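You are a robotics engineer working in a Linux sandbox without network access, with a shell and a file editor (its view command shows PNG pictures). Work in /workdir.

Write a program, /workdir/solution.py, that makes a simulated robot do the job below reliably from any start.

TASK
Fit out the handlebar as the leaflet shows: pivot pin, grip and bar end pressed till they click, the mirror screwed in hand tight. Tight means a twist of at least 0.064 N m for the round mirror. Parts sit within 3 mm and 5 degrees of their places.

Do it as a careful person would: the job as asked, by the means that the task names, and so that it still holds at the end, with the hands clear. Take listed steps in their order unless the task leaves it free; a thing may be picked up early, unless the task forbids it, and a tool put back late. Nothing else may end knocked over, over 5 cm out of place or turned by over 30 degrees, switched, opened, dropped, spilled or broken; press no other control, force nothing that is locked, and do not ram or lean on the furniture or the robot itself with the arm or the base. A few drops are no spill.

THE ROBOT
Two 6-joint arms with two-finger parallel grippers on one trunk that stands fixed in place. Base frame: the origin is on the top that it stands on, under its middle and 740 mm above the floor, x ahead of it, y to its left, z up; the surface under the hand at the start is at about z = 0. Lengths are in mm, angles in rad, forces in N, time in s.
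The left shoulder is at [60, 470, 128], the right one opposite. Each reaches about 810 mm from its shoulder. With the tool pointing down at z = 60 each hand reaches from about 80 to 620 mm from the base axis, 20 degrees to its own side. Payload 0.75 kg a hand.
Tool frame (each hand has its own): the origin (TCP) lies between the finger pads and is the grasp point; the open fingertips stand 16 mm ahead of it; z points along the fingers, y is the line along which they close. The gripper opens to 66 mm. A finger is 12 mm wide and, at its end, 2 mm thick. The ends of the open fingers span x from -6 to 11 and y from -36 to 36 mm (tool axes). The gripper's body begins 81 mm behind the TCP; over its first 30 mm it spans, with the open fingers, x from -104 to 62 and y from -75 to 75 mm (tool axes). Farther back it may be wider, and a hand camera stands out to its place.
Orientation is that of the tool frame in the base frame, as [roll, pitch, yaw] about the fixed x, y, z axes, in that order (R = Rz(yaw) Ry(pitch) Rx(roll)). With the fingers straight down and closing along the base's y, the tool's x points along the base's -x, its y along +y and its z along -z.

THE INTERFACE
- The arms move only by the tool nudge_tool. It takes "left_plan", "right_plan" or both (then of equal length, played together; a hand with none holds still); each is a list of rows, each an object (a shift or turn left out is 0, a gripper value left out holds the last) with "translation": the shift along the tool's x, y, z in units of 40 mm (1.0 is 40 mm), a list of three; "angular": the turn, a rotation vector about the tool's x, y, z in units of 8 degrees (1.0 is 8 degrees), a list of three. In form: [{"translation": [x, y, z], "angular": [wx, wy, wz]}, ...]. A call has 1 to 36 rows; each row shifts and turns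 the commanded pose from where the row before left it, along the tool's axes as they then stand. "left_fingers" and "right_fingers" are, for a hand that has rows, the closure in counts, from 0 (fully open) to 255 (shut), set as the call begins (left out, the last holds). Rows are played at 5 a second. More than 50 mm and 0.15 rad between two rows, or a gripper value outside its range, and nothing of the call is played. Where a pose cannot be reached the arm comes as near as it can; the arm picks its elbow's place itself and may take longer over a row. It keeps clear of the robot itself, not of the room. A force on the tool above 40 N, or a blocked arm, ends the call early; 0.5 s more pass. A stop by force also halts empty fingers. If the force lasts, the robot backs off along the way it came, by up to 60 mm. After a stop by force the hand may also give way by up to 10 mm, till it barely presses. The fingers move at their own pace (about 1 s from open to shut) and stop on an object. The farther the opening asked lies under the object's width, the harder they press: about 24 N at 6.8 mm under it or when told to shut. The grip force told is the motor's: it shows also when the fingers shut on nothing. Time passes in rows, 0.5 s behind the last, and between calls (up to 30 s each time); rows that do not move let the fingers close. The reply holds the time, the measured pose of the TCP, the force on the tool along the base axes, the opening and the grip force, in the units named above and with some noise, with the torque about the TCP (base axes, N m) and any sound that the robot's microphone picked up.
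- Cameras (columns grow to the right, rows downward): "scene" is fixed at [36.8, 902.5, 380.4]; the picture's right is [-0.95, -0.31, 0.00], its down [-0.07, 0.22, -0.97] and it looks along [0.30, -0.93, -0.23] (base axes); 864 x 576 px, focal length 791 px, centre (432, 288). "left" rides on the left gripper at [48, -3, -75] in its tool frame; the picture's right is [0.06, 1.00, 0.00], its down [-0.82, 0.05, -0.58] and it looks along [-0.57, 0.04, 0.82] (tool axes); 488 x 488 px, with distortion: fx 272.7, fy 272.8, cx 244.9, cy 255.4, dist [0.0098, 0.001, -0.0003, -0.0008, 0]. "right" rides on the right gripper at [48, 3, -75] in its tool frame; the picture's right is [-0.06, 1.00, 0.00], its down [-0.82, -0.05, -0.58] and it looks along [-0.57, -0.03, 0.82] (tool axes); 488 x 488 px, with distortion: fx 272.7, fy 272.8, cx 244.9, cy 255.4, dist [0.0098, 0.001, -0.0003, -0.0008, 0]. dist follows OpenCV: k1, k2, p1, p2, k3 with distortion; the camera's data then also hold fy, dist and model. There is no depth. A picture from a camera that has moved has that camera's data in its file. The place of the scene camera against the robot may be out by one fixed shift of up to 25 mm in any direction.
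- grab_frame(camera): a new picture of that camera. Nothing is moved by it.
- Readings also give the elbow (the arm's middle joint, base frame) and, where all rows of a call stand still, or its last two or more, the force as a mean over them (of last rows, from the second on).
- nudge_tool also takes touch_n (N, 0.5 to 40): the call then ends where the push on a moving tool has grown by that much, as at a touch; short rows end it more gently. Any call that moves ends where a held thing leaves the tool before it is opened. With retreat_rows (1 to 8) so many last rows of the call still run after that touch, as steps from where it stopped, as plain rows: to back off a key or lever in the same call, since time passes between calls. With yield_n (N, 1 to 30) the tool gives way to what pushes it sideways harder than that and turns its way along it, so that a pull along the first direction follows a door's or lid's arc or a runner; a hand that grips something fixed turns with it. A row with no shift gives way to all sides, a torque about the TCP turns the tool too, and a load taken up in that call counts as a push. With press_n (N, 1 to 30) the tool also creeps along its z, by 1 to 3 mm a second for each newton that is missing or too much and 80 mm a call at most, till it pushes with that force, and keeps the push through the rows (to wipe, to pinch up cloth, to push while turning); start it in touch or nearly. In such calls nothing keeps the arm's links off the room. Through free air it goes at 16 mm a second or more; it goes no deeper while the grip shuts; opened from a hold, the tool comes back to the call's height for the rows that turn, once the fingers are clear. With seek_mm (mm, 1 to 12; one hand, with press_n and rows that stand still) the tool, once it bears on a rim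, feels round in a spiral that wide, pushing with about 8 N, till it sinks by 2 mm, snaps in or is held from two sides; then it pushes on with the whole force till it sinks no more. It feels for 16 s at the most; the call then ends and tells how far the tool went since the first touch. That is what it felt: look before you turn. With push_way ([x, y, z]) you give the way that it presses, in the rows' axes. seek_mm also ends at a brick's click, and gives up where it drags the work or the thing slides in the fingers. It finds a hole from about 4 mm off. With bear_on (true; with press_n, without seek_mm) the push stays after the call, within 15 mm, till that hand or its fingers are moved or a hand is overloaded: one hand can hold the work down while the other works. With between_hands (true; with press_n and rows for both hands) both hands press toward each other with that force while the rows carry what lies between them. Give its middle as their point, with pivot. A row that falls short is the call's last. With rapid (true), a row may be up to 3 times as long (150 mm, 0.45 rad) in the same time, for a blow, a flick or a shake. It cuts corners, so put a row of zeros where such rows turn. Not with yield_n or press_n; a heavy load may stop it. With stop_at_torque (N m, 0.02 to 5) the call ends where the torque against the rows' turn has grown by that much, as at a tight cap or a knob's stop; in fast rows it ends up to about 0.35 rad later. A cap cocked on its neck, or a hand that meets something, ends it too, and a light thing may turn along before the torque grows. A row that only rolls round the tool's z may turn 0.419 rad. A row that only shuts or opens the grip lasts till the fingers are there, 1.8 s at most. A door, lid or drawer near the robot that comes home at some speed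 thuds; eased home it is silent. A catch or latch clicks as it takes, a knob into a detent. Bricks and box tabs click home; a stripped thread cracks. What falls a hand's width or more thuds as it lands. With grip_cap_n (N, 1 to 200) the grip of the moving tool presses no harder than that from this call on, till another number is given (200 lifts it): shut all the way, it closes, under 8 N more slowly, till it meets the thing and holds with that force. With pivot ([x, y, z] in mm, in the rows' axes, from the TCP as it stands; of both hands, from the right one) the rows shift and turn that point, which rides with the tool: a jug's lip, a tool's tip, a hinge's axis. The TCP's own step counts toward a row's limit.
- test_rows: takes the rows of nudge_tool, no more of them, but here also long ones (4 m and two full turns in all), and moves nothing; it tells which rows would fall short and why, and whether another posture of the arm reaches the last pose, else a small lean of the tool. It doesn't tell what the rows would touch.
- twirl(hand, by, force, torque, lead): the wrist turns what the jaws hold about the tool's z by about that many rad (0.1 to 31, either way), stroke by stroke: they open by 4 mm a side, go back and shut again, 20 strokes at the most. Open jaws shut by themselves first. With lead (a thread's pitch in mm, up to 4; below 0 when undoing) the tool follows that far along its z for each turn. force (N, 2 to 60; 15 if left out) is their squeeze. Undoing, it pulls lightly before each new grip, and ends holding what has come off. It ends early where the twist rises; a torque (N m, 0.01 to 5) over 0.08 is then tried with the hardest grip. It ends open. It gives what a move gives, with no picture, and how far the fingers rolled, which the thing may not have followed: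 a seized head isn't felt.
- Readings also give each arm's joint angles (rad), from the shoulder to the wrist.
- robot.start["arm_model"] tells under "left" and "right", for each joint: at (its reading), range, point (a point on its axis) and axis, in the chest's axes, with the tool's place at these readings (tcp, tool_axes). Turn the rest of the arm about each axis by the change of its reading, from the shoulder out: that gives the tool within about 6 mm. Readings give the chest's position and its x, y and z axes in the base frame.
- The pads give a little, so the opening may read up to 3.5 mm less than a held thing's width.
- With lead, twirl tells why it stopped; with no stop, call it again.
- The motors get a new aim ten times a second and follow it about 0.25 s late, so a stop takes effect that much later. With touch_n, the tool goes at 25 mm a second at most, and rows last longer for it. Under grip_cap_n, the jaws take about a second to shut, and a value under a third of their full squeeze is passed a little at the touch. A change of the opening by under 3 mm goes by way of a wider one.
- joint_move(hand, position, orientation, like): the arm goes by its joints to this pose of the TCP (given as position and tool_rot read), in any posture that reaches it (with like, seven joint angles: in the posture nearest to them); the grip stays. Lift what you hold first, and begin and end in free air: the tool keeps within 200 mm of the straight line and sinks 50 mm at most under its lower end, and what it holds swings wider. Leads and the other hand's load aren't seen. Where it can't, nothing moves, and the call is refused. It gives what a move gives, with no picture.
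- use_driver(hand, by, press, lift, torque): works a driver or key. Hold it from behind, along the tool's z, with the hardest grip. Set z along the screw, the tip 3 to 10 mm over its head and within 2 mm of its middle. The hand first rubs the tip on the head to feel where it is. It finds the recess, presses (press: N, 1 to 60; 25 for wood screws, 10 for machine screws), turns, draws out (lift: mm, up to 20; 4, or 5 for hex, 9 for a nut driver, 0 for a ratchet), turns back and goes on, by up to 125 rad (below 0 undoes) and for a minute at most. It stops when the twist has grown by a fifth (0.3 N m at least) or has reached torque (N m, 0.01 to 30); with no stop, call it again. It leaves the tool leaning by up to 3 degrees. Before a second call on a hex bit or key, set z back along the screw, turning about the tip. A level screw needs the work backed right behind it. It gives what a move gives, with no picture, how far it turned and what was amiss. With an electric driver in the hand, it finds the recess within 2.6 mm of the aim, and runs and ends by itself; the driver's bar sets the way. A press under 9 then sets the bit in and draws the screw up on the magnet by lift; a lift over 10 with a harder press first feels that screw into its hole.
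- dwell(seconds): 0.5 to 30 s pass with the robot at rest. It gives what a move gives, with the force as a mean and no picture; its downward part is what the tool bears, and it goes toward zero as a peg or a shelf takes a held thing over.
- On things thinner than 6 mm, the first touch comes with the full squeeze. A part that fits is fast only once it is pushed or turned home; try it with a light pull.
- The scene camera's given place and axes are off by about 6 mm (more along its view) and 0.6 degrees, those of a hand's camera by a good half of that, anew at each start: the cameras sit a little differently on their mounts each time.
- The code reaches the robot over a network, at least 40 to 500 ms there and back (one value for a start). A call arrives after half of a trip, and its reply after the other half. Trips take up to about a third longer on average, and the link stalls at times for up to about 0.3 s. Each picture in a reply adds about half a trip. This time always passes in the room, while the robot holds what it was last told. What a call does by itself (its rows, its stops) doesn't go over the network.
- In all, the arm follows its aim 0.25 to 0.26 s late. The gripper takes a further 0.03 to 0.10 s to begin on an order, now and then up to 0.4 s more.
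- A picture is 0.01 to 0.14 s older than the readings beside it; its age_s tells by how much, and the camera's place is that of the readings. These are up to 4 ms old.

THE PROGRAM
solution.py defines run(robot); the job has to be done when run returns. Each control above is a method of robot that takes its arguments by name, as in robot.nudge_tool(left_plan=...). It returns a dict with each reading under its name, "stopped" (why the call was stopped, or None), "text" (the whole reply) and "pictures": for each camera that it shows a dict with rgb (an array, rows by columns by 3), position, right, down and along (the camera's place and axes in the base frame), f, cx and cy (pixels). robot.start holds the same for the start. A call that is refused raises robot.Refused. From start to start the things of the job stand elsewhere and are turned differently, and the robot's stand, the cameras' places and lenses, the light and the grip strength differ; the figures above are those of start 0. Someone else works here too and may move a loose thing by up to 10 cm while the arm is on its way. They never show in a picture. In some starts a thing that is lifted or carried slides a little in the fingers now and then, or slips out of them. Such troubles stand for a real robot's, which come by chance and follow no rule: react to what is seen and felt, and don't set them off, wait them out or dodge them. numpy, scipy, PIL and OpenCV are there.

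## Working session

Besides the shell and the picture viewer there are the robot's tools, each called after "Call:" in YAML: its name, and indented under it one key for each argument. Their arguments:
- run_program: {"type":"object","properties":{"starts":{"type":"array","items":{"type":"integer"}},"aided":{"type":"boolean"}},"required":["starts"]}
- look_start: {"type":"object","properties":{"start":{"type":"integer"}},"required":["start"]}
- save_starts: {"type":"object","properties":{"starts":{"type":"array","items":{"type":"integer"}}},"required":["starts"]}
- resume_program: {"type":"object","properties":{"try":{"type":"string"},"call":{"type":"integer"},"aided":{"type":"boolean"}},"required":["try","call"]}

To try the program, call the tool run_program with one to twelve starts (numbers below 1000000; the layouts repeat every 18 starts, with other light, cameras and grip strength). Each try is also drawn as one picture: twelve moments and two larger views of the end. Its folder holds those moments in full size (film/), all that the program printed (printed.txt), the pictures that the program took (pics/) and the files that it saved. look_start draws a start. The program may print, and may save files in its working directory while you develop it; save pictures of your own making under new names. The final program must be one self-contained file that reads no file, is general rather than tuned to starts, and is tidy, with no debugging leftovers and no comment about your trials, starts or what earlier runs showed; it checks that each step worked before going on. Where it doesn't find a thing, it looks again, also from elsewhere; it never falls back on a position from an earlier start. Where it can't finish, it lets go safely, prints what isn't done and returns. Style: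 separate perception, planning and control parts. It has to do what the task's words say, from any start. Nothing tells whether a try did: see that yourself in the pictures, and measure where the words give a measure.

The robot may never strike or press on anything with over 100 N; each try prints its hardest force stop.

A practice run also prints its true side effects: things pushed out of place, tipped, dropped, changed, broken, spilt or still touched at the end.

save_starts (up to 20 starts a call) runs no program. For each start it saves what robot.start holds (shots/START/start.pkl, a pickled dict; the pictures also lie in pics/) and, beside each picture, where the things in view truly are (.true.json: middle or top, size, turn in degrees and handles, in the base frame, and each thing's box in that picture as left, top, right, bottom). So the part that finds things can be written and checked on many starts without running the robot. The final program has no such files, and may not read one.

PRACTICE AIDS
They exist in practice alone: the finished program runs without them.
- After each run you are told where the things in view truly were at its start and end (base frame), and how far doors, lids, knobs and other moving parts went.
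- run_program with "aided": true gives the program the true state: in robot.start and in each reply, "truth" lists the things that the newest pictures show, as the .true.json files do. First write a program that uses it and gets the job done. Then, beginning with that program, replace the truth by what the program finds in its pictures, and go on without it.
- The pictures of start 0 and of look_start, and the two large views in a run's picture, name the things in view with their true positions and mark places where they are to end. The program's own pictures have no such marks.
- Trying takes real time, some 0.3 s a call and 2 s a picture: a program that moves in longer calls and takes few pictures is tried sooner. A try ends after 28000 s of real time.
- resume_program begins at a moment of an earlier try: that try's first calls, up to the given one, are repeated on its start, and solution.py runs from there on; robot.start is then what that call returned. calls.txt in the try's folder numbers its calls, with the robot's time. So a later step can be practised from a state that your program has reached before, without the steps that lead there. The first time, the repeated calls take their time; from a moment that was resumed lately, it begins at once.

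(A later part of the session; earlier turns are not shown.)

Call:
run_program:
  starts: [88,90,91,95,96,97]

```text
start 88: the program ran to its end; ended at 1444 s after 684 calls; force stops 0; side effects: none; picture: runs/037_start88/film.png
truly, at the start (base frame, mm): handlebar stub middle [234.0, -5.0, 57.0], turned 165.0 degrees; brake lever middle [300.0, 422.0, 15.0], turned 167.0 degrees; blue thrust ring middle [138.0, -237.0, 30.0], turned -42.0 degrees; throttle tube middle [224.0, -278.0, 31.0], turned -60.0 degrees; pivot pin middle [365.0, 231.0, 26.0], turned 126.0 degrees; hand grip middle [307.0, -259.0, 35.0], turned 111.0 degrees; red bar end middle [160.0, -336.0, 29.0], turned 103.0 degrees; round mirror middle [373.0, 310.0, 95.0], turned -100.0 degrees; grip board middle [244.0, -274.0, 12.0], turned -77.0 degrees; handlebar leaflet middle [573.0, 47.0, 133.0], turned -91.0 degrees; lever board middle [288.0, 325.0, 17.0], turned -100.0 degrees
truly, at the end (base frame, mm): handlebar stub middle [241.0, 14.0, 57.0], turned -80.0 degrees; brake lever middle [300.0, 422.0, 15.0], turned 167.0 degrees; blue thrust ring middle [138.0, -237.0, 30.0], turned -42.0 degrees; throttle tube middle [224.0, -278.0, 31.0], turned -60.0 degrees; pivot pin middle [365.0, 231.0, 26.0], turned 126.0 degrees; hand grip middle [307.0, -259.0, 35.0], turned 111.0 degrees; red bar end middle [160.0, -336.0, 29.0], turned 103.0 degrees; round mirror middle [228.0, 86.0, 185.0], turned 115.0 degrees; lever board middle [288.0, 325.0, 17.0], turned -100.0 degrees; grip board middle [244.0, -274.0, 12.0], turned -77.0 degrees
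[125] entered at 0.2 d 4.9 wrist 0.29 depth 5.4
[127] pulled to d 5.4
fit the mirror: the mirror is tight but looks the wrong way
[261] unscrew from facing -14.8
[404] unscrewed, d 38.5
[507] entered at 0.0 d 4.7 wrist 0.31 depth 8.1
fit the mirror: the mirror is tight but looks the wrong way
[643] unscrew from facing -15.6
fit the mirror: the fingers missed the mirror
fit the mirror: a move ended early (stopped in row 4 (left hand): the held thing left the tool; the commanded pose is now the measured one)
Not done: fit the mirror; check the lever

start 90: the program ran to its end; ended at 1313 s after 633 calls; force stops 1, the hardest at 40 N; side effects: none; picture: runs/037_start90/film.png
truly, at the start (base frame, mm): handlebar stub middle [308.0, -34.0, 57.0], turned 89.0 degrees; brake lever middle [171.0, 174.0, 6.0], turned 118.0 degrees; blue thrust ring middle [230.0, -299.0, 30.0], turned -61.0 degrees; throttle tube middle [297.0, -367.0, 31.0], turned -80.0 degrees; hand grip middle [381.0, -376.0, 35.0], turned 91.0 degrees; red bar end middle [217.0, -400.0, 29.0], turned 83.0 degrees; round mirror middle [384.0, 302.0, 95.0], turned -77.0 degrees; grip board middle [317.0, -370.0, 12.0], turned -97.0 degrees; lever board middle [300.0, 283.0, 17.0], turned -77.0 degrees; teal t-shirt middle [465.0, 742.0, 38.0], its own corners (two of the hem, then the upper outer ends) [[337.0, 791.0, 6.0], [407.0, 634.0, 6.0], [484.0, 661.0, 18.0], [428.0, 795.0, 5.0]], the middle of its top edge [508.0, 660.0, 8.0], 13% lying open; washing basket middle [343.0, 734.0, 43.0], turned -90.0 degrees; teal t-shirt middle [213.0, 732.0, 40.0], its own corners (two of the hem, then the upper outer ends) [[278.0, 752.0, 6.0], [266.0, 762.0, 6.0], [298.0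, 727.0, 5.0], [249.0, 847.0, 44.0]], the middle of its top edge [165.0, 764.0, 80.0], 12% lying open
truly, at the end (base frame, mm): handlebar stub middle [251.0, -40.0, 57.0], turned -76.0 degrees; brake lever middle [171.0, 174.0, 6.0], turned 118.0 degrees; blue thrust ring middle [230.0, -299.0, 30.0], turned -61.0 degrees; throttle tube middle [297.0, -367.0, 31.0], turned -80.0 degrees; pivot pin middle [323.0, 168.0, 17.0], turned 3.0 degrees; hand grip middle [381.0, -376.0, 35.0], turned 91.0 degrees; red bar end middle [217.0, -400.0, 29.0], turned 83.0 degrees; round mirror middle [234.0, 32.0, 185.0], turned -77.0 degrees; grip board middle [317.0, -370.0, 12.0], turned -97.0 degrees; lever board middle [300.0, 284.0, 17.0], turned -77.0 degrees; teal t-shirt middle [213.0, 732.0, 40.0], its own corners (two of the hem, then the upper outer ends) [[278.0, 752.0, 6.0], [266.0, 762.0, 6.0], [298.0, 727.0, 5.0], [249.0, 847.0, 44.0]], the middle of its top edge [165.0, 764.0, 80.0], 12% lying open; washing basket middle [343.0, 734.0, 43.0], turned -90.0 degrees
turn the stub to the arms: a move ended early (stopped in row 3 (right hand): the force on the tool passed its limit at 40 N (the readings are from after the stop); the commanded pose is now the measured one)
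[108] entered at 0.5 d 4.7 wrist 0.11 depth 5.2
[110] pulled to d 5.9
fit the mirror: the mirror is tight but looks the wrong way
[246] unscrew from facing -14.9
[432] unscrewed, d 46.6
[518] entered at -0.2 d 4.6 wrist 0.15 depth 12.7
[631] facing -0.8
The handlebar is fitted out.

start 91: the program ran to its end; ended at 1775 s after 747 calls; force stops 0; side effects: none; picture: runs/037_start91/film.png
truly, at the start (base frame, mm): handlebar stub middle [270.0, -20.0, 57.0], turned 126.0 degrees; brake lever middle [154.0, 292.0, 12.0], turned 21.0 degrees; blue thrust ring middle [199.0, -270.0, 30.0], turned -62.0 degrees; throttle tube middle [265.0, -340.0, 31.0], turned -81.0 degrees; pivot pin middle [300.0, 403.0, 26.0], turned 30.0 degrees; hand grip middle [349.0, -351.0, 35.0], turned 90.0 degrees; red bar end middle [185.0, -371.0, 29.0], turned 82.0 degrees; round mirror middle [342.0, 315.0, 95.0], turned -84.0 degrees; grip board middle [285.0, -343.0, 12.0], turned -98.0 degrees; handlebar leaflet middle [556.0, 44.0, 133.0], turned -85.0 degrees; lever board middle [257.0, 305.0, 17.0], turned -84.0 degrees
truly, at the end (base frame, mm): handlebar stub middle [283.0, -14.0, 57.0], turned -111.0 degrees; brake lever middle [154.0, 292.0, 12.0], turned 21.0 degrees; blue thrust ring middle [199.0, -270.0, 30.0], turned -62.0 degrees; throttle tube middle [265.0, -340.0, 31.0], turned -81.0 degrees; pivot pin middle [300.0, 403.0, 26.0], turned 30.0 degrees; hand grip middle [349.0, -351.0, 35.0], turned 90.0 degrees; red bar end middle [185.0, -371.0, 29.0], turned 82.0 degrees; round mirror middle [311.0, 55.0, 185.0], turned -72.0 degrees; grip board middle [285.0, -343.0, 12.0], turned -98.0 degrees; lever board middle [256.0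, 305.0, 17.0], turned -84.0 degrees
[80] entered at -0.2 d 5.0 wrist 0.60 depth 5.0
[82] pulled to d 8.0
fit the mirror: the mirror is tight but looks the wrong way
[217] unscrew from facing -15.0
[416] unscrewed, d 40.1
[584] entered at 0.4 d 5.6 wrist 0.68 depth 3.4
fit the mirror: the mirror is tight but looks the wrong way
[724] unscrew from facing -14.5
fit the mirror: the mirror does not stand in the boss
fit the mirror: no free way for the left hand
Not done: fit the mirror; check the lever

start 95: the program ran to its end; ended at 2143 s after 983 calls; force stops 0; side effects: none; picture: runs/037_start95/film.png
truly, at the start (base frame, mm): handlebar stub middle [378.0, 99.0, 57.0], turned -8.0 degrees; brake lever middle [348.0, 365.0, 24.0], turned 101.0 degrees; blue thrust ring middle [250.0, -280.0, 30.0], turned -33.0 degrees; throttle tube middle [341.0, -308.0, 31.0], turned -52.0 degrees; pivot pin middle [526.0, 302.0, 17.0], turned 145.0 degrees; hand grip middle [420.0, -277.0, 35.0], turned 119.0 degrees; red bar end middle [287.0, -375.0, 29.0], turned 111.0 degrees; round mirror middle [464.0, 312.0, 95.0], turned -90.0 degrees; grip board middle [360.0, -302.0, 12.0], turned -69.0 degrees; lever board middle [378.0, 312.0, 17.0], turned -90.0 degrees; handlebar leaflet middle [675.0, 43.0, 133.0], turned -89.0 degrees
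truly, at the end (base frame, mm): handlebar stub middle [250.0, -10.0, 57.0], turned -84.0 degrees; brake lever middle [348.0, 365.0, 24.0], turned 100.0 degrees; blue thrust ring middle [250.0, -280.0, 30.0], turned -33.0 degrees; throttle tube middle [341.0, -308.0, 31.0], turned -52.0 degrees; pivot pin middle [526.0, 302.0, 17.0], turned 145.0 degrees; hand grip middle [420.0, -277.0, 35.0], turned 119.0 degrees; red bar end middle [287.0, -375.0, 29.0], turned 111.0 degrees; round mirror middle [243.0, 63.0, 185.0], turned -84.0 degrees; grip board middle [360.0, -302.0, 12.0], turned -69.0 degrees; lever board middle [378.0, 312.0, 17.0], turned -90.0 degrees
[94] entered at -0.0 d 5.0 wrist 0.30 depth 6.2
[96] pulled to d 8.3
fit the mirror: the mirror is tight but looks the wrong way
[228] unscrew from facing -14.3
[426] unscrewed, d 26.1
[490] entered at 0.1 d 5.0 wrist 0.37 depth 16.6
fit the mirror: the mirror is tight but looks the wrong way
[618] unscrew from facing 93.5
[753] unscrewed, d 44.5
[875] entered at 0.2 d 5.1 wrist -2.78 depth -1.7
[981] facing -0.6
The handlebar is fitted out.

start 96: the program ran to its end; ended at 1489 s after 595 calls; force stops 0; side effects: none; picture: runs/037_start96/film.png
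truly, at the start (base frame, mm): handlebar stub middle [301.0, -11.0, 57.0], turned 66.0 degrees; brake lever middle [200.0, 259.0, 11.0], turned -128.0 degrees; blue thrust ring middle [306.0, -261.0, 30.0], turned -65.0 degrees; throttle tube middle [368.0, -334.0, 31.0], turned -84.0 degrees; pivot pin middle [308.0, 314.0, 26.0], turned 49.0 degrees; hand grip middle [452.0, -349.0, 35.0], turned 87.0 degrees; red bar end middle [287.0, -361.0, 29.0], turned 79.0 degrees; round mirror middle [451.0, 322.0, 95.0], turned -88.0 degrees; grip board middle [388.0, -338.0, 12.0], turned -101.0 degrees; lever board middle [365.0, 318.0, 17.0], turned -88.0 degrees; handlebar leaflet middle [667.0, 0.0, 133.0], turned -91.0 degrees
truly, at the end (base frame, mm): handlebar stub middle [250.0, -6.0, 57.0], turned -85.0 degrees; brake lever middle [200.0, 259.0, 11.0], turned -128.0 degrees; blue thrust ring middle [306.0, -261.0, 30.0], turned -65.0 degrees; throttle tube middle [368.0, -334.0, 31.0], turned -84.0 degrees; pivot pin middle [309.0, 314.0, 26.0], turned 49.0 degrees; hand grip middle [452.0, -349.0, 35.0], turned 87.0 degrees; red bar end middle [287.0, -361.0, 29.0], turned 79.0 degrees; round mirror middle [245.0, 68.0, 185.0], turned -84.0 degrees; lever board middle [365.0, 318.0, 17.0], turned -88.0 degrees; grip board middle [388.0, -338.0, 12.0], turned -101.0 degrees
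[111] entered at 0.4 d 4.8 wrist 0.36 depth 9.6
[113] pulled to d 4.9
fit the mirror: the mirror is tight but looks the wrong way
[254] unscrew from facing -15.1
[434] unscrewed, d 47.2
[471] entered at 0.7 d 4.6 wrist 0.31 depth 12.5
[592] facing 1.2
The handlebar is fitted out.

start 97: the program ran to its end; ended at 988 s after 497 calls; force stops 0; side effects: none; picture: runs/037_start97/film.png
truly, at the start (base frame, mm): handlebar stub middle [341.0, 74.0, 57.0], turned 12.0 degrees; brake lever middle [254.0, 338.0, 15.0], turned -98.0 degrees; blue thrust ring middle [278.0, -246.0, 30.0], turned -48.0 degrees; throttle tube middle [359.0, -296.0, 31.0], turned -66.0 degrees; pivot pin middle [506.0, 211.0, 17.0], turned -77.0 degrees; hand grip middle [444.0, -286.0, 35.0], turned 105.0 degrees; red bar end middle [290.0, -347.0, 29.0], turned 97.0 degrees; round mirror middle [455.0, 308.0, 95.0], turned -98.0 degrees; grip board middle [379.0, -295.0, 12.0], turned -83.0 degrees; lever board middle [370.0, 320.0, 17.0], turned -98.0 degrees; handlebar leaflet middle [655.0, 19.0, 133.0], turned -90.0 degrees
truly, at the end (base frame, mm): handlebar stub middle [246.0, -5.0, 57.0], turned -85.0 degrees; brake lever middle [254.0, 338.0, 15.0], turned -98.0 degrees; blue thrust ring middle [278.0, -246.0, 30.0], turned -48.0 degrees; throttle tube middle [359.0, -296.0, 31.0], turned -66.0 degrees; pivot pin middle [506.0, 211.0, 17.0], turned -77.0 degrees; hand grip middle [444.0, -286.0, 35.0], turned 105.0 degrees; red bar end middle [290.0, -347.0, 29.0], turned 97.0 degrees; round mirror middle [241.0, 68.0, 185.0], turned -86.0 degrees; lever board middle [370.0, 320.0, 17.0], turned -98.0 degrees; grip board middle [379.0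, -295.0, 12.0], turned -83.0 degrees
[82] entered at -0.2 d 5.0 wrist 0.31 depth 4.8
[84] pulled to d 8.9
fit the mirror: the mirror is tight but looks the wrong way
[219] unscrew from facing -14.9
[344] unscrewed, d 42.8
[374] entered at -0.2 d 5.2 wrist 0.31 depth 8.5
[495] facing -1.3
The handlebar is fitted out.
```

```bash
cd /workdir; for s in 88 91 95; do echo == $s; grep -v "call " runs/037_start$s/log.txt | grep -v "  see\|settle\|> let_go\|> regrip" | cut -c1-170 | sed -n '/unscrewed, d/,$p' | head -64; done
```

```text
== 88
[404 1089s] unscrewed, d 38.5
[404 1089s] > enter left mirror
[404 1089s] > present left mirror
[405 1090s] > post_observer left mirror
[409 1106s] watched True mirror d 28.3 aside [-0.8  2.8  0. ] ang [-0.5  1.6  0. ] F [6. 1. 1.] w 19.5
[409 1106s] > post_observer left mirror
[414 1131s] watched True mirror d 29.1 aside [-1.6  2.9  0. ] ang [-0.3  1.5  0. ] F [ 2.  1. -1.] w 19.5
[414 1131s] > line_up left mirror
[418 1139s] watched True mirror d 18.4 aside [3.2 3.7 0. ] ang [ 0.2 -0.2  0. ] F [-2.  0. -3.] w 19.5
[422 1146s] watched True mirror d 18.5 aside [2.7 3.1 0. ] ang [ 0.1 -0.3  0. ] F [5. 0. 0.] w 19.5
[430 1161s] watched True mirror d 12.6 aside [3.5 3.2 0. ] ang [-1.4 -0.6  0. ] F [3. 1. 1.] w 19.5
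[431 1164s] adv to 5.0 f 2 mirror d 12.1 aside [3.4 4.7 0. ] ang [ 0.2 -1.2  0. ] F [8. 3. 9.] w 19.5
[431 1164s] wiggle mirror
[432 1174s] wiggled mirror d 11.8 aside [-0.6  3.8  0. ] ang [0.2 0.1 0. ] F [-8. -2.  1.] w 19.8
[433 1177s] adv to 4.0 f 2 mirror d 11.6 aside [2.  3.9 0. ] ang [ 0.4 -1.   0. ] F [ 7.  2. 11.] w 19.8
[436 1182s] watched True mirror d 12.2 aside [2.1 2.8 0. ] ang [-0.1 -0.9  0. ] F [7. 1. 9.] w 19.5
[437 1185s] adv to 17.0 f 0 mirror d 13.4 aside [1.8 2.6 0. ] ang [-0.   0.1  0. ] F [-9. -2. -7.] w 19.5
[440 1190s] watched True mirror d 14.1 aside [3.7 2.2 0. ] ang [-0.1 -0.7  0. ] F [-8. -2. -5.] w 19.5
[440 1190s] > post_observer left mirror
[446 1273s] watched True mirror d 14.2 aside [-5.5  3.3  0. ] ang [0.4 4.1 0. ] F [-5. -1. -4.] w 19.5
[446 1273s] > line_up left mirror
[450 1282s] watched True mirror d 18.6 aside [2.  3.8 0. ] ang [0.3 0.  0. ] F [ 3. -0. -1.] w 19.5
[458 1296s] watched True mirror d 13.9 aside [0.4 2.1 0. ] ang [-0.3  0.2  0. ] F [-6. -2. -4.] w 19.5
[466 1312s] watched True mirror d 13.4 aside [0.5 2.  0. ] ang [-1.3 -0.3  0. ] F [-1. -1. -3.] w 19.5
[467 1315s] adv to 5.0 f 2 mirror d 10.7 aside [0.9 3.3 0. ] ang [ 0.2 -0.7  0. ] F [8. 3. 8.] w 19.8
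[467 1315s] wiggle mirror
[468 1327s] wiggled mirror d 10.4 aside [-0.8  3.6  0. ] ang [ 0.2 -0.   0. ] F [-8. -2.  2.] w 19.8
[469 1329s] adv to 4.0 f 2 mirror d 9.9 aside [3.9 3.4 0. ] ang [ 0.2 -0.8  0. ] F [ 6.  2. 16.] w 19.8
[472 1334s] watched True mirror d 11.1 aside [-7.3  3.7  0. ] ang [0.4 4.4 0. ] F [ 6.  3. 17.] w 19.5
[473 1338s] adv to 17.0 f 0 mirror d 17.0 aside [1.4 3.2 0. ] ang [ 0.  -0.1  0. ] F [9. 3. 3.] w 19.5
[476 1343s] watched True mirror d 16.9 aside [0.8 3.3 0. ] ang [0.1 0.1 0. ] F [8. 2. 1.] w 19.5
[476 1343s] > post_observer left mirror
[481 1374s] watched True mirror d 18.2 aside [0.  2.7 0. ] ang [-0.1 -0.4  0. ] F [ 4.  2. -2.] w 19.5
[481 1374s] > line_up left mirror
[489 1389s] watched True mirror d 12.3 aside [-1.1  0.6  0. ] ang [-1.3 -0.1  0. ] F [ 1.  0. -0.] w 19.5
[497 1403s] watched True mirror d 13.5 aside [-0.5  0.5  0. ] ang [-1.  -0.2  0. ] F [ 2. -1. -2.] w 19.5
[503 1412s] watched True mirror d 13.6 aside [-0.7 -0.8  0. ] ang [-0.4  0.   0. ] F [ 1. -0. -0.] w 19.5
[504 1415s] adv to 5.0 f 2 mirror d 4.5 aside [-0.1 -0.1  0. ] ang [-0.2 -0.1  0. ] F [9. 4. 4.] w 19.8
[507 1419s] watched True mirror d 4.7 aside [-0.8 -2.   0. ] ang [-1.   0.3  0. ] F [9. 3. 2.] w 19.5
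[507 1419s] entered at 0.0 d 4.7 wrist 0.31 depth 8.1
[507 1419s] > screw_in left
[508 1422s] adv to 3.0 f 5 mirror d 4.7 aside [-0.2 -1.   0. ] ang [-0.5 -0.   0. ] F [6. 2. 7.] w 19.8
[512 1431s] turned [2.44 3.  ] False tz [ 0.01 -0.21  0.04] mirror d 4.0 aside [ 0.5 -0.8  0. ] ang [-0.5  0.2  0. ] F [-9. -4. -2.] w 19.8
[524 1458s] turned [3.19 3.  ] False tz [0.18 0.12 0.08] mirror d 4.4 aside [2.2 0.5 0. ] ang [-0.1 -0.2  0. ] F [14.  3.  3.] w 19.8
[536 1484s] turned [3.15 0.  ] False tz [ 0.02 -0.01  0.05] mirror d 3.7 aside [ 0.1 -0.1  0. ] ang [-0.2  0.2  0. ] F [ 6.  1. -0.] w 19.8
[548 1510s] turned [3.15 0.  ] False tz [0.24 0.15 0.04] mirror d 3.2 aside [1.3 0.  0. ] ang [-0.2 -0.1  0. ] F [10.  3.  1.] w 19.8
[560 1536s] turned [3.14 0.  ] False tz [0.25 0.18 0.05] mirror d 2.7 aside [0.3 0.1 0. ] ang [-0.1  0.3  0. ] F [11.  2.  1.] w 19.8
[572 1563s] turned [3.15 0.  ] False tz [0.24 0.1  0.05] mirror d 2.2 aside [ 0.6 -0.3  0. ] ang [-0.3  0.   0. ] F [10.  1.  0.] w 19.5
[584 1588s] turned [3.14 0.  ] False tz [0.   0.26 0.04] mirror d 1.1 aside [0.2 0.2 0. ] ang [-0.1  0.3  0. ] F [10.  3.  0.] w 19.8
[603 1626s] turned [3.15 0.  ] False tz [0.03 0.06 0.02] mirror d 0.6 aside [1.4 0.5 0. ] ang [-0.1 -0.1  0. ] F [ 9.  1. -2.] w 19.5
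[615 1652s] turned [3.14 0.  ] True tz [-0.17 -0.1   0.5 ] mirror d 0.4 aside [-1.4 -0.4  0. ] ang [-0.2  0.3  0. ] F [-2. -1. -4.] w 21.6
[617 1654s] > draw_back left
[622 1660s] PRINT fit the mirror: the mirror is tight but looks the wrong way
[622 1660s] > recover
[626 1666s] > locate mirror
[626 1666s] > study mirror
[629 1677s] > put_in mirror
[629 1677s] > pick_up mirror
[629 1677s] > take left mirror
[629 1677s] > hover left mirror
[643 1702s] unscrew from facing -15.6
[643 1702s] > post_observer left mirror
[645 1718s] turned [-0.1 -5. ] False tz [ 0.03  0.23 -0.13] mirror d -0.0 aside [-1.1 -0.4  0. ] ang [-0.3  0.6  0. ] F [ 2.  1. -1.] w 19.5
[656 1744s] turned [-2.04 -5.  ] False tz [ 0.03 -0.04 -0.03] mirror d 0.3 aside [-0.3 -0.2  0. ] ang [-0.3  0.3  0. ] F [ 4.  0. -4.] w 19.5
== 91
[416 1317s] unscrewed, d 40.1
[416 1317s] > enter left mirror
[416 1317s] > present left mirror
[417 1320s] > post_observer left mirror
[422 1345s] watched True mirror d 29.7 aside [ 2.2 -2.3  0. ] ang [2.  0.3 0. ] F [ 2.  2. -1.] w 19.8
[422 1345s] > post_observer left mirror
[427 1377s] watched True mirror d 30.4 aside [ 3.  -1.4  0. ] ang [ 3.1 -1.4  0. ] F [ 1.  1. -1.] w 19.8
[427 1377s] > line_up left mirror
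[431 1387s] watched True mirror d 14.4 aside [ 0.3 -4.6  0. ] ang [0.5 0.2 0. ] F [ 3.  2. -0.] w 19.8
[435 1396s] watched True mirror d 13.2 aside [ 0.1 -4.8  0. ] ang [0.4 0.2 0. ] F [6. 3. 2.] w 19.8
[439 1405s] watched True mirror d 12.8 aside [ 0.1 -5.   0. ] ang [0.3 0.2 0. ] F [-2. -1. -4.] w 19.8
[440 1408s] adv to 5.0 f 2 mirror d 10.6 aside [ 2.2 -2.1  0. ] ang [ 1.3 -0.9  0. ] F [ 5.  2. 22.] w 19.8
[440 1408s] wiggle mirror
[441 1417s] wiggled mirror d 9.9 aside [-0.3 -4.5  0. ] ang [ 0.7 -0.4  0. ] F [-7. -4.  2.] w 19.8
[442 1419s] adv to 4.0 f 2 mirror d 9.9 aside [ 1.  -4.2  0. ] ang [ 1.1 -0.6  0. ] F [-4. -3. 11.] w 19.8
[445 1424s] watched True mirror d 10.4 aside [ 0.3 -6.9  0. ] ang [-0.3 -0.3  0. ] F [-3. -3. 11.] w 19.8
[446 1428s] adv to 17.0 f 0 mirror d 11.6 aside [ 0.5 -4.2  0. ] ang [0.4 0.1 0. ] F [-7. -6. -7.] w 19.8
[449 1433s] watched True mirror d 11.9 aside [-0.2 -3.6  0. ] ang [0.5 0.4 0. ] F [-7. -6. -7.] w 19.8
[449 1433s] > post_observer left mirror
[454 1462s] watched True mirror d 11.8 aside [ 1.1 -4.   0. ] ang [0.1 0.4 0. ] F [-3. -2. -2.] w 19.8
[454 1462s] > line_up left mirror
[462 1478s] watched True mirror d 11.3 aside [-0.8 -5.9  0. ] ang [0.3 0.3 0. ] F [-5. -3. -5.] w 19.8
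[466 1485s] watched True mirror d 12.2 aside [-1.  -6.9  0. ] ang [-0.3  0.8  0. ] F [-2. -2. -5.] w 19.8
[470 1494s] watched True mirror d 11.4 aside [ 0.  -6.8  0. ] ang [-0.5  0.5  0. ] F [ 0. -0. -3.] w 19.8
[471 1497s] adv to 5.0 f 2 mirror d 10.9 aside [ 0.4 -6.5  0. ] ang [ 0.7 -0.8  0. ] F [ 6.  3. 10.] w 19.8
[471 1497s] wiggle mirror
[472 1505s] wiggled mirror d 10.1 aside [ 1.4 -6.3  0. ] ang [ 0.4 -0.4  0. ] F [-7. -5.  5.] w 19.8
[473 1507s] adv to 4.0 f 2 mirror d 9.9 aside [ 4.5 -4.1  0. ] ang [ 1. -1.  0.] F [ 3.  1. 18.] w 19.8
[476 1512s] watched True mirror d 10.9 aside [ 0.3 -6.3  0. ] ang [-0.1  1.   0. ] F [ 2.  1. 18.] w 19.8
[477 1516s] adv to 17.0 f 0 mirror d 10.7 aside [ 1.9 -6.7  0. ] ang [-0.2  0.3  0. ] F [ 3.  1. -1.] w 19.8
[480 1521s] watched True mirror d 10.8 aside [-0.3 -7.4  0. ] ang [-0.8  1.3  0. ] F [ 3.  1. -0.] w 19.8
[480 1521s] > post_observer left mirror
[484 1537s] watched True mirror d 11.6 aside [-0.3 -5.2  0. ] ang [0.1 1.2 0. ] F [ 1.  1. -1.] w 19.8
[484 1537s] > line_up left mirror
[492 1553s] watched True mirror d 11.4 aside [-0.4 -5.6  0. ] ang [1.9 0.6 0. ] F [2. 1. 1.] w 19.8
[500 1567s] watched True mirror d 11.9 aside [ 1.  -4.4  0. ] ang [1.3 0.3 0. ] F [5. 4. 9.] w 19.8
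[508 1582s] watched True mirror d 11.7 aside [-0.9 -3.6  0. ] ang [0.8 0.6 0. ] F [-1. -1. -1.] w 19.8
[509 1585s] adv to 5.0 f 2 mirror d 11.8 aside [ 4.3 -3.6  0. ] ang [ 0.8 -1.2  0. ] F [ 0.  0. 19.] w 19.8
[509 1585s] wiggle mirror
[510 1592s] wiggled mirror d 10.6 aside [ 1.2 -4.5  0. ] ang [ 0.3 -0.4  0. ] F [-7. -4.  8.] w 19.8
[511 1594s] adv to 4.0 f 2 mirror d 9.8 aside [ 6.6 -2.4  0. ] ang [ 0.9 -1.4  0. ] F [ 5.  3. 23.] w 19.8
[514 1599s] watched True mirror d 10.2 aside [-2.8 -3.9  0. ] ang [0.3 2.7 0. ] F [ 4.  1. 21.] w 19.8
[515 1602s] adv to 17.0 f 0 mirror d 10.9 aside [-0.  -4.4  0. ] ang [-0.1  0.4  0. ] F [8. 6. 1.] w 19.8
[518 1606s] watched True mirror d 11.3 aside [-1.7 -3.7  0. ] ang [0.2 1.1 0. ] F [7. 5. 2.] w 19.8
[518 1606s] > post_observer left mirror
[522 1624s] watched True mirror d 13.9 aside [-0.8 -2.7  0. ] ang [0.7 0.5 0. ] F [ 3.  3. -1.] w 19.8
[522 1624s] > line_up left mirror
[530 1640s] watched True mirror d 10.7 aside [ 4.1 -4.   0. ] ang [ 0.4 -1.   0. ] F [5. 4. 9.] w 19.8
[534 1648s] watched True mirror d 11.0 aside [ 1.8 -2.3  0. ] ang [0.  0.7 0. ] F [-0. -1. -3.] w 19.8
[542 1661s] watched True mirror d 10.6 aside [ 3.2 -1.6  0. ] ang [1.9 0.7 0. ] F [0. 2. 4.] w 19.8
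[543 1664s] adv to 5.0 f 2 mirror d 10.5 aside [ 6.6 -1.5  0. ] ang [ 0.8 -1.1  0. ] F [ 1. -0. 19.] w 19.8
[543 1664s] wiggle mirror
[544 1672s] wiggled mirror d 9.1 aside [ 4.8 -2.2  0. ] ang [ 0.2 -0.8  0. ] F [-6. -4.  9.] w 19.8
[545 1674s] adv to 4.0 f 2 mirror d 8.8 aside [ 7.5 -0.7  0. ] ang [ 0.5 -1.1  0. ] F [ 2.  2. 21.] w 19.8
[548 1679s] watched True mirror d 10.4 aside [ 3.  -1.3  0. ] ang [0.3 0.9 0. ] F [ 2.  1. 20.] w 19.8
[549 1682s] adv to 17.0 f 0 mirror d 10.9 aside [ 3.8 -2.3  0. ] ang [-0.2  0.3  0. ] F [ 4.  2. -2.] w 19.8
[552 1686s] watched True mirror d 11.7 aside [ 3.1 -1.3  0. ] ang [0.1 0.5 0. ] F [ 4.  2. -2.] w 19.8
[552 1686s] > post_observer left mirror
[556 1737s] watched True mirror d 16.9 aside [ 2.6 -1.8  0. ] ang [ 0.2 -0.1  0. ] F [ 2.  2. -2.] w 19.8
[556 1737s] > line_up left mirror
[564 1754s] watched True mirror d 6.6 aside [0.1 0.3 0. ] ang [0.8 0.7 0. ] F [3. 4. 2.] w 19.8
[572 1774s] watched True mirror d 8.9 aside [ 0.4 -0.3  0. ] ang [1.2 1.2 0. ] F [-3. -3. -4.] w 19.8
[580 1790s] watched True mirror d 8.3 aside [-0.6 -0.3  0. ] ang [0.9 1.1 0. ] F [-1. -2. -4.] w 19.8
[581 1793s] adv to 5.0 f 2 mirror d 5.6 aside [ 0.1 -0.2  0. ] ang [ 0.2 -0.3  0. ] F [5. 5. 9.] w 19.8
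== 95
[426 1155s] unscrewed, d 26.1
[426 1155s] > enter left mirror
[426 1155s] > present left mirror
[427 1157s] > post_observer left mirror
[431 1168s] watched True mirror d 22.6 aside [3.2 3.9 0. ] ang [ 1.  -0.7  0. ] F [ 6.  3. -3.] w 19.7
[431 1168s] > post_observer left mirror
[436 1243s] watched True mirror d 22.4 aside [-37.7   2.4   0. ] ang [ 1.5 13.6  0. ] F [ 5.  2. -5.] w 19.7
[436 1243s] > line_up left mirror
[440 1257s] watched True mirror d 17.4 aside [-8.7  0.9  0. ] ang [0.3 1.4 0. ] F [-12.  -2.   0.] w 19.7
[444 1268s] watched True mirror d 17.2 aside [-4.9  0.6  0. ] ang [0.1 0.5 0. ] F [-5.  0.  4.] w 19.7
[448 1278s] watched True mirror d 17.2 aside [-4.5  0.7  0. ] ang [0.2 0.2 0. ] F [-5.  1. -2.] w 19.7
[449 1283s] adv to 5.0 f 2 mirror d 12.4 aside [0.2 1.2 0. ] ang [ 0.5 -1.   0. ] F [-2.  1. 17.] w 19.7
[449 1283s] wiggle mirror
[450 1293s] wiggled mirror d 11.7 aside [-0.4  0.8  0. ] ang [ 0.3 -0.5  0. ] F [-12.  -2.   2.] w 19.7
[451 1295s] adv to 4.0 f 2 mirror d 8.1 aside [2.4 1.5 0. ] ang [ 0.5 -1.1  0. ] F [-7. -0. 10.] w 19.7
[454 1300s] watched True mirror d 7.0 aside [ 3.5 -0.7  0. ] ang [-0.5 -0.8  0. ] F [-6.  1. 10.] w 19.7
[455 1304s] adv to 17.0 f 0 mirror d 7.3 aside [ 0.4 -0.3  0. ] ang [-0.3  0.5  0. ] F [ -5.  -2. -11.] w 19.7
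[458 1310s] watched True mirror d 7.1 aside [ 2.8 -0.6  0. ] ang [-0.4  0.1  0. ] F [ -6.  -2. -10.] w 19.7
[458 1310s] > post_observer left mirror
[462 1334s] watched True mirror d 5.6 aside [-0.3  0.3  0. ] ang [0.  0.2 0. ] F [-4. -1. -5.] w 19.7
[462 1334s] > line_up left mirror
[470 1351s] watched True mirror d 5.4 aside [-0.7  1.5  0. ] ang [0.7 0.2 0. ] F [6. 4. 0.] w 19.7
[478 1366s] watched True mirror d 5.2 aside [-0.4  1.   0. ] ang [0.5 0.1 0. ] F [ 3.  1. -6.] w 19.7
[486 1381s] watched True mirror d 5.2 aside [-0.7  1.7  0. ] ang [0.8 0.2 0. ] F [ 5.  6. -0.] w 19.7
[487 1384s] adv to 5.0 f 2 mirror d 5.1 aside [-0.   0.9  0. ] ang [ 0.5 -0.   0. ] F [-4.  0.  6.] w 19.7
[490 1389s] watched True mirror d 5.0 aside [-0.5  1.4  0. ] ang [0.8 0.1 0. ] F [-3.  0.  7.] w 19.7
[490 1389s] entered at 0.1 d 5.0 wrist 0.37 depth 16.6
[490 1389s] > screw_in left
[491 1392s] adv to 3.0 f 5 mirror d 4.7 aside [1.4 0.3 0. ] ang [ 0.3 -0.7  0. ] F [-2.  0. 14.] w 19.7
[494 1400s] turned [2.38 3.  ] False tz [-0.3   0.17  0.05] mirror d 5.0 aside [2.  1.4 0. ] ang [ 0.1 -0.9  0. ] F [-10.  -1.  -5.] w 19.7
[507 1428s] turned [3.23 3.  ] False tz [ 0.07  0.25 -0.01] mirror d 3.4 aside [1.6 0.3 0. ] ang [-0.1 -0.5  0. ] F [-1.  2.  0.] w 19.7
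[519 1455s] turned [3.15 0.  ] False tz [-0.23  0.08  0.04] mirror d 3.2 aside [1.3 0.9 0. ] ang [ 0.2 -0.4  0. ] F [-7.  0.  1.] w 19.7
[531 1480s] turned [3.17 0.  ] False tz [-0.03  0.15  0.  ] mirror d 2.4 aside [1.3 0.3 0. ] ang [-0.  -0.3  0. ] F [-6.  1. -1.] w 19.7
[543 1505s] turned [3.16 0.  ] False tz [-0.22  0.09  0.03] mirror d 2.0 aside [0.6 1.1 0. ] ang [ 0.1 -0.1  0. ] F [-10.  -1.  -3.] w 19.7
[555 1532s] turned [3.17 0.  ] False tz [ 0.07  0.12 -0.02] mirror d 0.9 aside [2.1 0.6 0. ] ang [ 0.1 -0.7  0. ] F [-4.  1.  0.] w 19.7
[574 1569s] turned [3.16 0.  ] False tz [-0.2  -0.14  0.04] mirror d 0.5 aside [0.5 0.7 0. ] ang [ 0.1 -0.2  0. ] F [-11.  -3.  -3.] w 19.7
[590 1599s] turned [3.17 0.  ] True tz [-0.21  0.01  0.32] mirror d -0.1 aside [1.2 0.4 0. ] ang [ 0.  -0.4  0. ] F [-8. -2. -1.] w 19.7
[592 1601s] > draw_back left
[597 1608s] PRINT fit the mirror: the mirror is tight but looks the wrong way
[597 1608s] > recover
[601 1614s] > locate mirror
[601 1614s] > study mirror
[604 1623s] > put_in mirror
[604 1623s] > pick_up mirror
[604 1623s] > take left mirror
[604 1623s] > hover left mirror
[618 1644s] unscrew from facing 93.5
[618 1644s] > post_observer left mirror
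[621 1664s] turned [-0.23 -5.  ] False tz [ 0.46  0.16 -0.11] mirror d -0.4 aside [0.9 0.1 0. ] ang [ 0.1 -0.2  0. ] F [6. 4. 2.] w 19.4
[633 1693s] turned [-3.15 -5.  ] False tz [ 0.07 -0.03 -0.02] mirror d 0.6 aside [1.  0.7 0. ] ang [ 0.2 -0.4  0. ] F [3. 3. 5.] w 19.7
[645 1722s] turned [-3.14 -5.  ] False tz [ 0.22  0.07 -0.02] mirror d 1.6 aside [2.  1.1 0. ] ang [ 0.4 -0.8  0. ] F [15.  5.  3.] w 19.7
[657 1753s] turned [-3.14 -5.  ] False tz [-0.07 -0.19 -0.01] mirror d 2.3 aside [1.9 1.7 0. ] ang [ 0.5 -0.8  0. ] F [12.  7. -2.] w 19.7
[669 1782s] turned [-3.14 -5.  ] False tz [ 0.19 -0.15 -0.04] mirror d 2.7 aside [1.9 2.1 0. ] ang [ 0.7 -0.7  0. ] F [17.  8. -0.] w 19.7
[681 1810s] turned [-3.14 -5.  ] False tz [-0.02 -0.18  0.  ] mirror d 3.2 aside [1.3 1.9 0. ] ang [ 0.7 -0.6  0. ] F [11.  5. -4.] w 19.7
[693 1838s] turned [-3.14 -5.  ] False tz [ 0.25 -0.05  0.  ] mirror d 4.0 aside [2.6 2.3 0. ] ang [ 0.9 -0.9  0. ] F [17.  8.  2.] w 19.7
[712 1882s] turned [-3.13 -5.  ] False tz [0.19 0.12 0.  ] mirror d 4.9 aside [1.5 1.7 0. ] ang [ 0.7 -0.5  0. ] F [15.  8.  2.] w 19.7
[731 1926s] turned [-3.11 -5.  ] False tz [-0.11 -0.17  0.  ] mirror d 5.9 aside [1.2 0.2 0. ] ang [ 0.5 -0.7  0. ] F [10.  5.  1.] w 19.7
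[750 1980s] turned [-3.14 -5.  ] False tz [ 0.14  0.03 -0.05] mirror d 5.6 aside [ 1.  -2.5  0. ] ang [ 0.2 -0.5  0. ] F [11.  4.  5.] w 19.7
[752 2004s] adv to 11.0 f 0 mirror d 10.4 aside [-3.  -3.7  0. ] ang [-0. -0.  0.] F [-0.  0. -5.] w 19.7
[753 2007s] unscrewed, d 44.5
[753 2007s] > enter left mirror
[753 2007s] > present left mirror
[754 2009s] > post_observer left mirror
[759 2032s] watched True mirror d 30.3 aside [-1.3 -2.8  0. ] ang [ 0.7 -0.7  0. ] F [-0.  0. -2.] w 19.7
```

```bash
cd /workdir; grep -v "  settle\|> let_go\|> regrip" runs/037_start91/log.txt | cut -c1-200 | awk -F'[][ ]' '$2>=355 && $2<=440' | grep -v "call " | head -70; ls runs/037_start91/ov/ | grep jpg | awk -F_ '$1>=380 && $1<=450' | tr '\n' ' '
```

```text
[356 1040s] adv to 11.0 f 0 mirror d 5.0 aside [ 0.5 -0.1  0. ] ang [ 0.4 -0.3  0. ] F [  3.   3. -19.] w 19.8
[362 1049s]   see 362_r handlebar stub OK sup 0.85 n 638 like 0.65  moved [-0.  -0.1  0. ] [-0.  0.  0.]
[362 1049s]   see 362_l handlebar stub OK sup 0.81 n 298 like 0.84  moved [0.2 0.3 0. ] [ 0. -0.  0.]
[362 1050s]   see 362_r mirror OK sup 0.87 n 114 like 0.61  moved [-0.   0.   0.4] [-0.3  0.   1. ]
[362 1050s]   see 362_l mirror OK sup 0.90 n 219 like 0.88  moved [ 0.   0.1 -0.1] [0.4 0.1 0.5]
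[372 1076s] turned [-2.13 -5.  ] False tz [-0.32 -0.24  0.03] mirror d 5.3 aside [-0.4 -0.3  0. ] ang [ 0.5 -0.4  0. ] F [-4. -2.  0.] w 19.8
[376 1119s] adv to 11.0 f 0 mirror d 4.8 aside [-0.1  1.4  0. ] ang [ 0.6 -0.2  0. ] F [  7.   9. -11.] w 19.8
[382 1128s]   see 382_r handlebar stub OK sup 0.85 n 637 like 0.65  moved [-0. -0.  0.] [-0.  0.  0.]
[382 1128s]   see 382_l handlebar stub OK sup 0.75 n 279 like 0.86  moved [ 0.1 -0.3 -0. ] [-0. -0.  0.]
[382 1129s]   see 382_r mirror OK sup 0.89 n 114 like 0.62  moved [-0.1  0.   0.1] [-0.2  0.   0.1]
[382 1129s]   see 382_l mirror OK sup 0.75 n 224 like 0.64  moved [-0.  -0.1 -0.3] [ 0.3 -0.1  0.5]
[392 1155s] turned [-2.14 -5.  ] False tz [-0.17 -0.33 -0.01] mirror d 4.4 aside [ 0.  -0.1  0. ] ang [ 0.9 -0.5  0. ] F [-3. -2. -1.] w 19.8
[396 1189s] adv to 11.0 f 0 mirror d 4.8 aside [-0.8 -0.1  0. ] ang [0.7 0.3 0. ] F [  5.   7. -14.] w 19.8
[402 1198s]   see 402_r handlebar stub OK sup 0.86 n 639 like 0.66  moved [-0. -0.  0.] [-0.  0.  0.]
[402 1198s]   see 402_l handlebar stub OK sup 0.79 n 258 like 0.89  moved [ 0.1 -0.3  0.1] [-0. -0. -0.]
[402 1199s]   see 402_r mirror OK sup 0.84 n 114 like 0.61  moved [-0.2 -0.   0.7] [-0.1 -0.   0.9]
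[402 1199s]   see 402_l mirror OK sup 0.72 n 222 like 0.66  moved [0.  0.1 0.2] [0.3 0.2 0. ]
[411 1271s] turned [-2.1 -5. ] False tz [ 0.1  -0.05 -0.05] mirror d 7.2 aside [ 1.2 -2.7  0. ] ang [ 0.7 -0.4  0. ] F [-2.  1. -1.] w 19.8
[415 1313s] adv to 11.0 f 0 mirror d 9.2 aside [-1.6 -4.   0. ] ang [0.7 0.  0. ] F [ 3.  3. -0.] w 19.8
[416 1317s] unscrewed, d 40.1
[416 1317s] > enter left mirror
[416 1317s] > present left mirror
[417 1320s] > post_observer left mirror
[422 1344s]   see 422_r handlebar stub OK sup 0.84 n 464 like 0.61  moved [ 0.3 -0.2  0.6] [ 0.1 -0.1  0.2]
[422 1344s]   see 422_l handlebar stub OK sup 0.74 n 234 like 0.83  moved [-0.2  0.2  0.1] [0.  0.  0.1]
[422 1344s]   see 422_l grip board NO sup 0.84 n 15 like 0.72  moved [0. 0. 0.] [0. 0. 0.]
[422 1345s]   see 422_r mirror OK sup 0.91 n 100 like 0.92 S moved [0.8 3.7 0.1] [1.6 0.4 0.5]
[422 1345s] watched True mirror d 29.7 aside [ 2.2 -2.3  0. ] ang [2.  0.3 0. ] F [ 2.  2. -1.] w 19.8
[422 1345s] > post_observer left mirror
[427 1377s]   see 427_r handlebar stub OK sup 0.84 n 391 like 0.76  moved [ 0.4 -3.4  0.5] [-0.4 -0.2  0.1]
[427 1377s]   see 427_l handlebar stub OK sup 0.76 n 242 like 0.82  moved [0.  0.1 0.1] [ 0. -0. -0.]
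[427 1377s]   see 427_l grip board NO sup 0.92 n 13 like 0.92  moved [0. 0. 0.] [0. 0. 0.]
[427 1377s]   see 427_r mirror OK sup 0.93 n 174 like 1.00  moved [0.6 0.8 0.1] [ 1.  -1.6 -0.4]
[427 1377s] watched True mirror d 30.4 aside [ 3.  -1.4  0. ] ang [ 3.1 -1.4  0. ] F [ 1.  1. -1.] w 19.8
[427 1377s] > line_up left mirror
[431 1386s]   see 431_r handlebar stub OK sup 0.86 n 352 like 0.75  moved [ 0.  -0.   0.2] [ 0.1 -0.1  0. ]
[431 1387s]   see 431_l handlebar stub OK sup 0.71 n 237 like 0.84  moved [-0.1  0.5  0. ] [0.1 0.  0. ]
[431 1387s]   see 431_l grip board NO sup 0.95 n 19 like 0.74  moved [0. 0. 0.] [0. 0. 0.]
[431 1387s]   see 431_r mirror OK sup 0.89 n 204 like 0.90  moved [-0.3  0.3 -0.4] [0.1 0.  0.2]
[431 1387s] watched True mirror d 14.4 aside [ 0.3 -4.6  0. ] ang [0.5 0.2 0. ] F [ 3.  2. -0.] w 19.8
[435 1395s]   see 435_r handlebar stub OK sup 0.85 n 352 like 0.74  moved [0.1 0.  0.1] [ 0. -0.  0.]
[435 1396s]   see 435_l handlebar stub OK sup 0.72 n 238 like 0.86  moved [ 0.3 -0.2  0.1] [-0. -0.  0.]
[435 1396s]   see 435_l grip board NO sup 0.96 n 20 like 0.75  moved [0. 0. 0.] [0. 0. 0.]
[435 1396s]   see 435_r mirror OK sup 0.89 n 209 like 0.88  moved [-0.   0.1 -0.1] [-0.  -0.1  0. ]
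[435 1396s] watched True mirror d 13.2 aside [ 0.1 -4.8  0. ] ang [0.4 0.2 0. ] F [6. 3. 2.] w 19.8
[439 1405s]   see 439_r handlebar stub OK sup 0.86 n 350 like 0.75  moved [ 0.  -0.1  0.1] [ 0. -0.  0.]
[439 1405s]   see 439_l handlebar stub OK sup 0.71 n 240 like 0.89  moved [-0.2  0.2 -0.1] [ 0.  0. -0.]
[439 1405s]   see 439_l grip board NO sup 0.98 n 20 like 0.75  moved [0. 0. 0.] [0. 0. 0.]
[439 1405s]   see 439_r mirror OK sup 0.88 n 210 like 0.88  moved [-0.1 -0.4  0.3] [-0.2 -0.1 -0. ]
[439 1405s] watched True mirror d 12.8 aside [ 0.1 -5.   0. ] ang [0.3 0.2 0. ] F [-2. -1. -4.] w 19.8
[440 1408s] adv to 5.0 f 2 mirror d 10.6 aside [ 2.2 -2.1  0. ] ang [ 1.3 -0.9  0. ] F [ 5.  2. 22.] w 19.8
[440 1408s] wiggle mirror
382_l.jpg 382_r.jpg 402_l.jpg 402_r.jpg 422_l.jpg 422_r.jpg 427_l.jpg 427_r.jpg 431_l.jpg 431_r.jpg 435_l.jpg 435_r.jpg 439_l.jpg 439_r.jpg 445_l.jpg 445_r.jpg 449_l.jpg 449_r.jpg 
```

```bash
cd /workdir; grep  "call " runs/037_start91/log.txt | cut -c1-200 | awk -F'[][ ]' '$2>=408 && $2<=432'
```

```text
[408 1263s]    call nudge_tool L [266.4, 81.3, 239.7] [2.4, 6.0, -1.3] 19.8 R [323.7, 34.5, 147.4] [-0.2, -0.2, 0.5] 65.9 t 1004.1
[409 1266s]    call nudge_tool L [265.9, 80.6, 239.9] [1.0, 5.7, -2.7] 19.8 R [323.7, 34.5, 147.4] [0.9, -0.9, -0.6] 65.9 t 1006.0
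[410 1269s]    call nudge_tool L [265.4, 79.5, 240.2] [0.0, 6.7, -1.2] 19.8 R [323.7, 34.6, 147.4] [0.0, 0.0, 0.0] 65.9 t 1007.9
[411 1271s]    call nudge_tool L [261.6, 77.7, 242.3] [0.8, 1.4, -1.1] 19.8 R [323.7, 34.5, 147.4] [-0.1, 0.0, -0.1] 65.9 t 1009.9
[412 1286s]    call nudge_tool L [258.0, 81.0, 242.5] [1.4, -2.3, -3.1] 19.8 R [323.7, 34.5, 147.4] [0.1, 0.0, -0.8] 65.9 t 1018.5
[413 1299s]    call nudge_tool L [261.3, 83.9, 242.1] [3.5, -6.5, 0.1] 19.8 R [323.7, 34.5, 147.4] [0.4, -0.1, 1.1] 65.9 t 1026.5
[414 1311s]    call nudge_tool L [263.6, 84.8, 243.3] [1.1, -1.1, -4.2] 19.8 R [323.7, 34.5, 147.4] [-0.7, 0.4, 0.8] 65.9 t 1034.6
[415 1313s]    call nudge_tool L [263.8, 85.0, 243.7] [2.4, -3.5, -0.4] 19.8 R [323.7, 34.5, 147.4] [0.8, 0.2, 0.1] 65.9 t 1036.0
[416 1317s]    call nudge_tool L [257.4, 85.8, 274.4] [-0.7, 2.7, -4.0] 19.8 R [323.7, 34.5, 147.4] [0.6, -0.7, 0.1] 65.9 t 1038.6
[417 1320s]    call nudge_tool L [262.6, 81.7, 265.7] [2.6, -5.5, 1.9] 19.8 R [323.7, 34.6, 147.4] [0.4, -0.1, 0.1] 65.9 t 1040.2
[418 1337s]    call nudge_tool L [262.1, 82.5, 264.1] [0.8, -2.6, 0.0] 19.8 R [317.0, 22.5, 149.4] [-2.7, -1.8, 0.9] 65.9 t 1050.8
[419 1338s]    call nudge_tool L [262.1, 82.5, 264.1] [1.6, -1.9, -0.8] 19.8 R [316.9, 22.6, 149.6] [-0.8, -1.6, -0.3] 65.9 t 1051.9
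[420 1340s]    call dwell L [262.1, 82.5, 264.1] [1.4, -2.5, -1.1] 19.8 R [317.3, 22.7, 150.0] [-1.2, -0.6, -1.0] 65.9 t 1053.3
[423 1369s]    call nudge_tool L [262.0, 82.7, 264.5] [0.4, -1.4, -0.4] 19.8 R [314.1, -76.1, 221.0] [-0.1, 0.5, 2.2] 65.9 t 1070.7
[424 1371s]    call nudge_tool L [262.0, 82.7, 264.6] [0.2, 0.0, -1.7] 19.8 R [224.8, -4.0, 152.9] [0.1, 0.1, -1.3] 65.9 t 1073.3
[425 1373s]    call dwell L [262.0, 82.7, 264.6] [0.3, -1.2, -1.3] 19.8 R [224.8, -4.0, 153.1] [0.5, -0.3, -0.4] 65.9 t 1074.7
[428 1382s]    call nudge_tool L [264.8, 81.4, 250.0] [2.3, -2.8, 0.3] 19.8 R [225.0, -3.8, 153.5] [-0.2, -0.2, -0.2] 65.9 t 1079.5
[429 1384s]    call dwell L [264.8, 81.4, 250.0] [1.4, -3.0, -0.2] 19.8 R [225.0, -3.7, 153.6] [0.7, 0.1, 0.3] 65.9 t 1080.9
[432 1391s]    call nudge_tool L [264.7, 81.3, 249.0] [3.4, -6.5, 1.5] 19.8 R [225.0, -3.7, 153.8] [0.6, 0.2, 0.7] 65.9 t 1084.8
```

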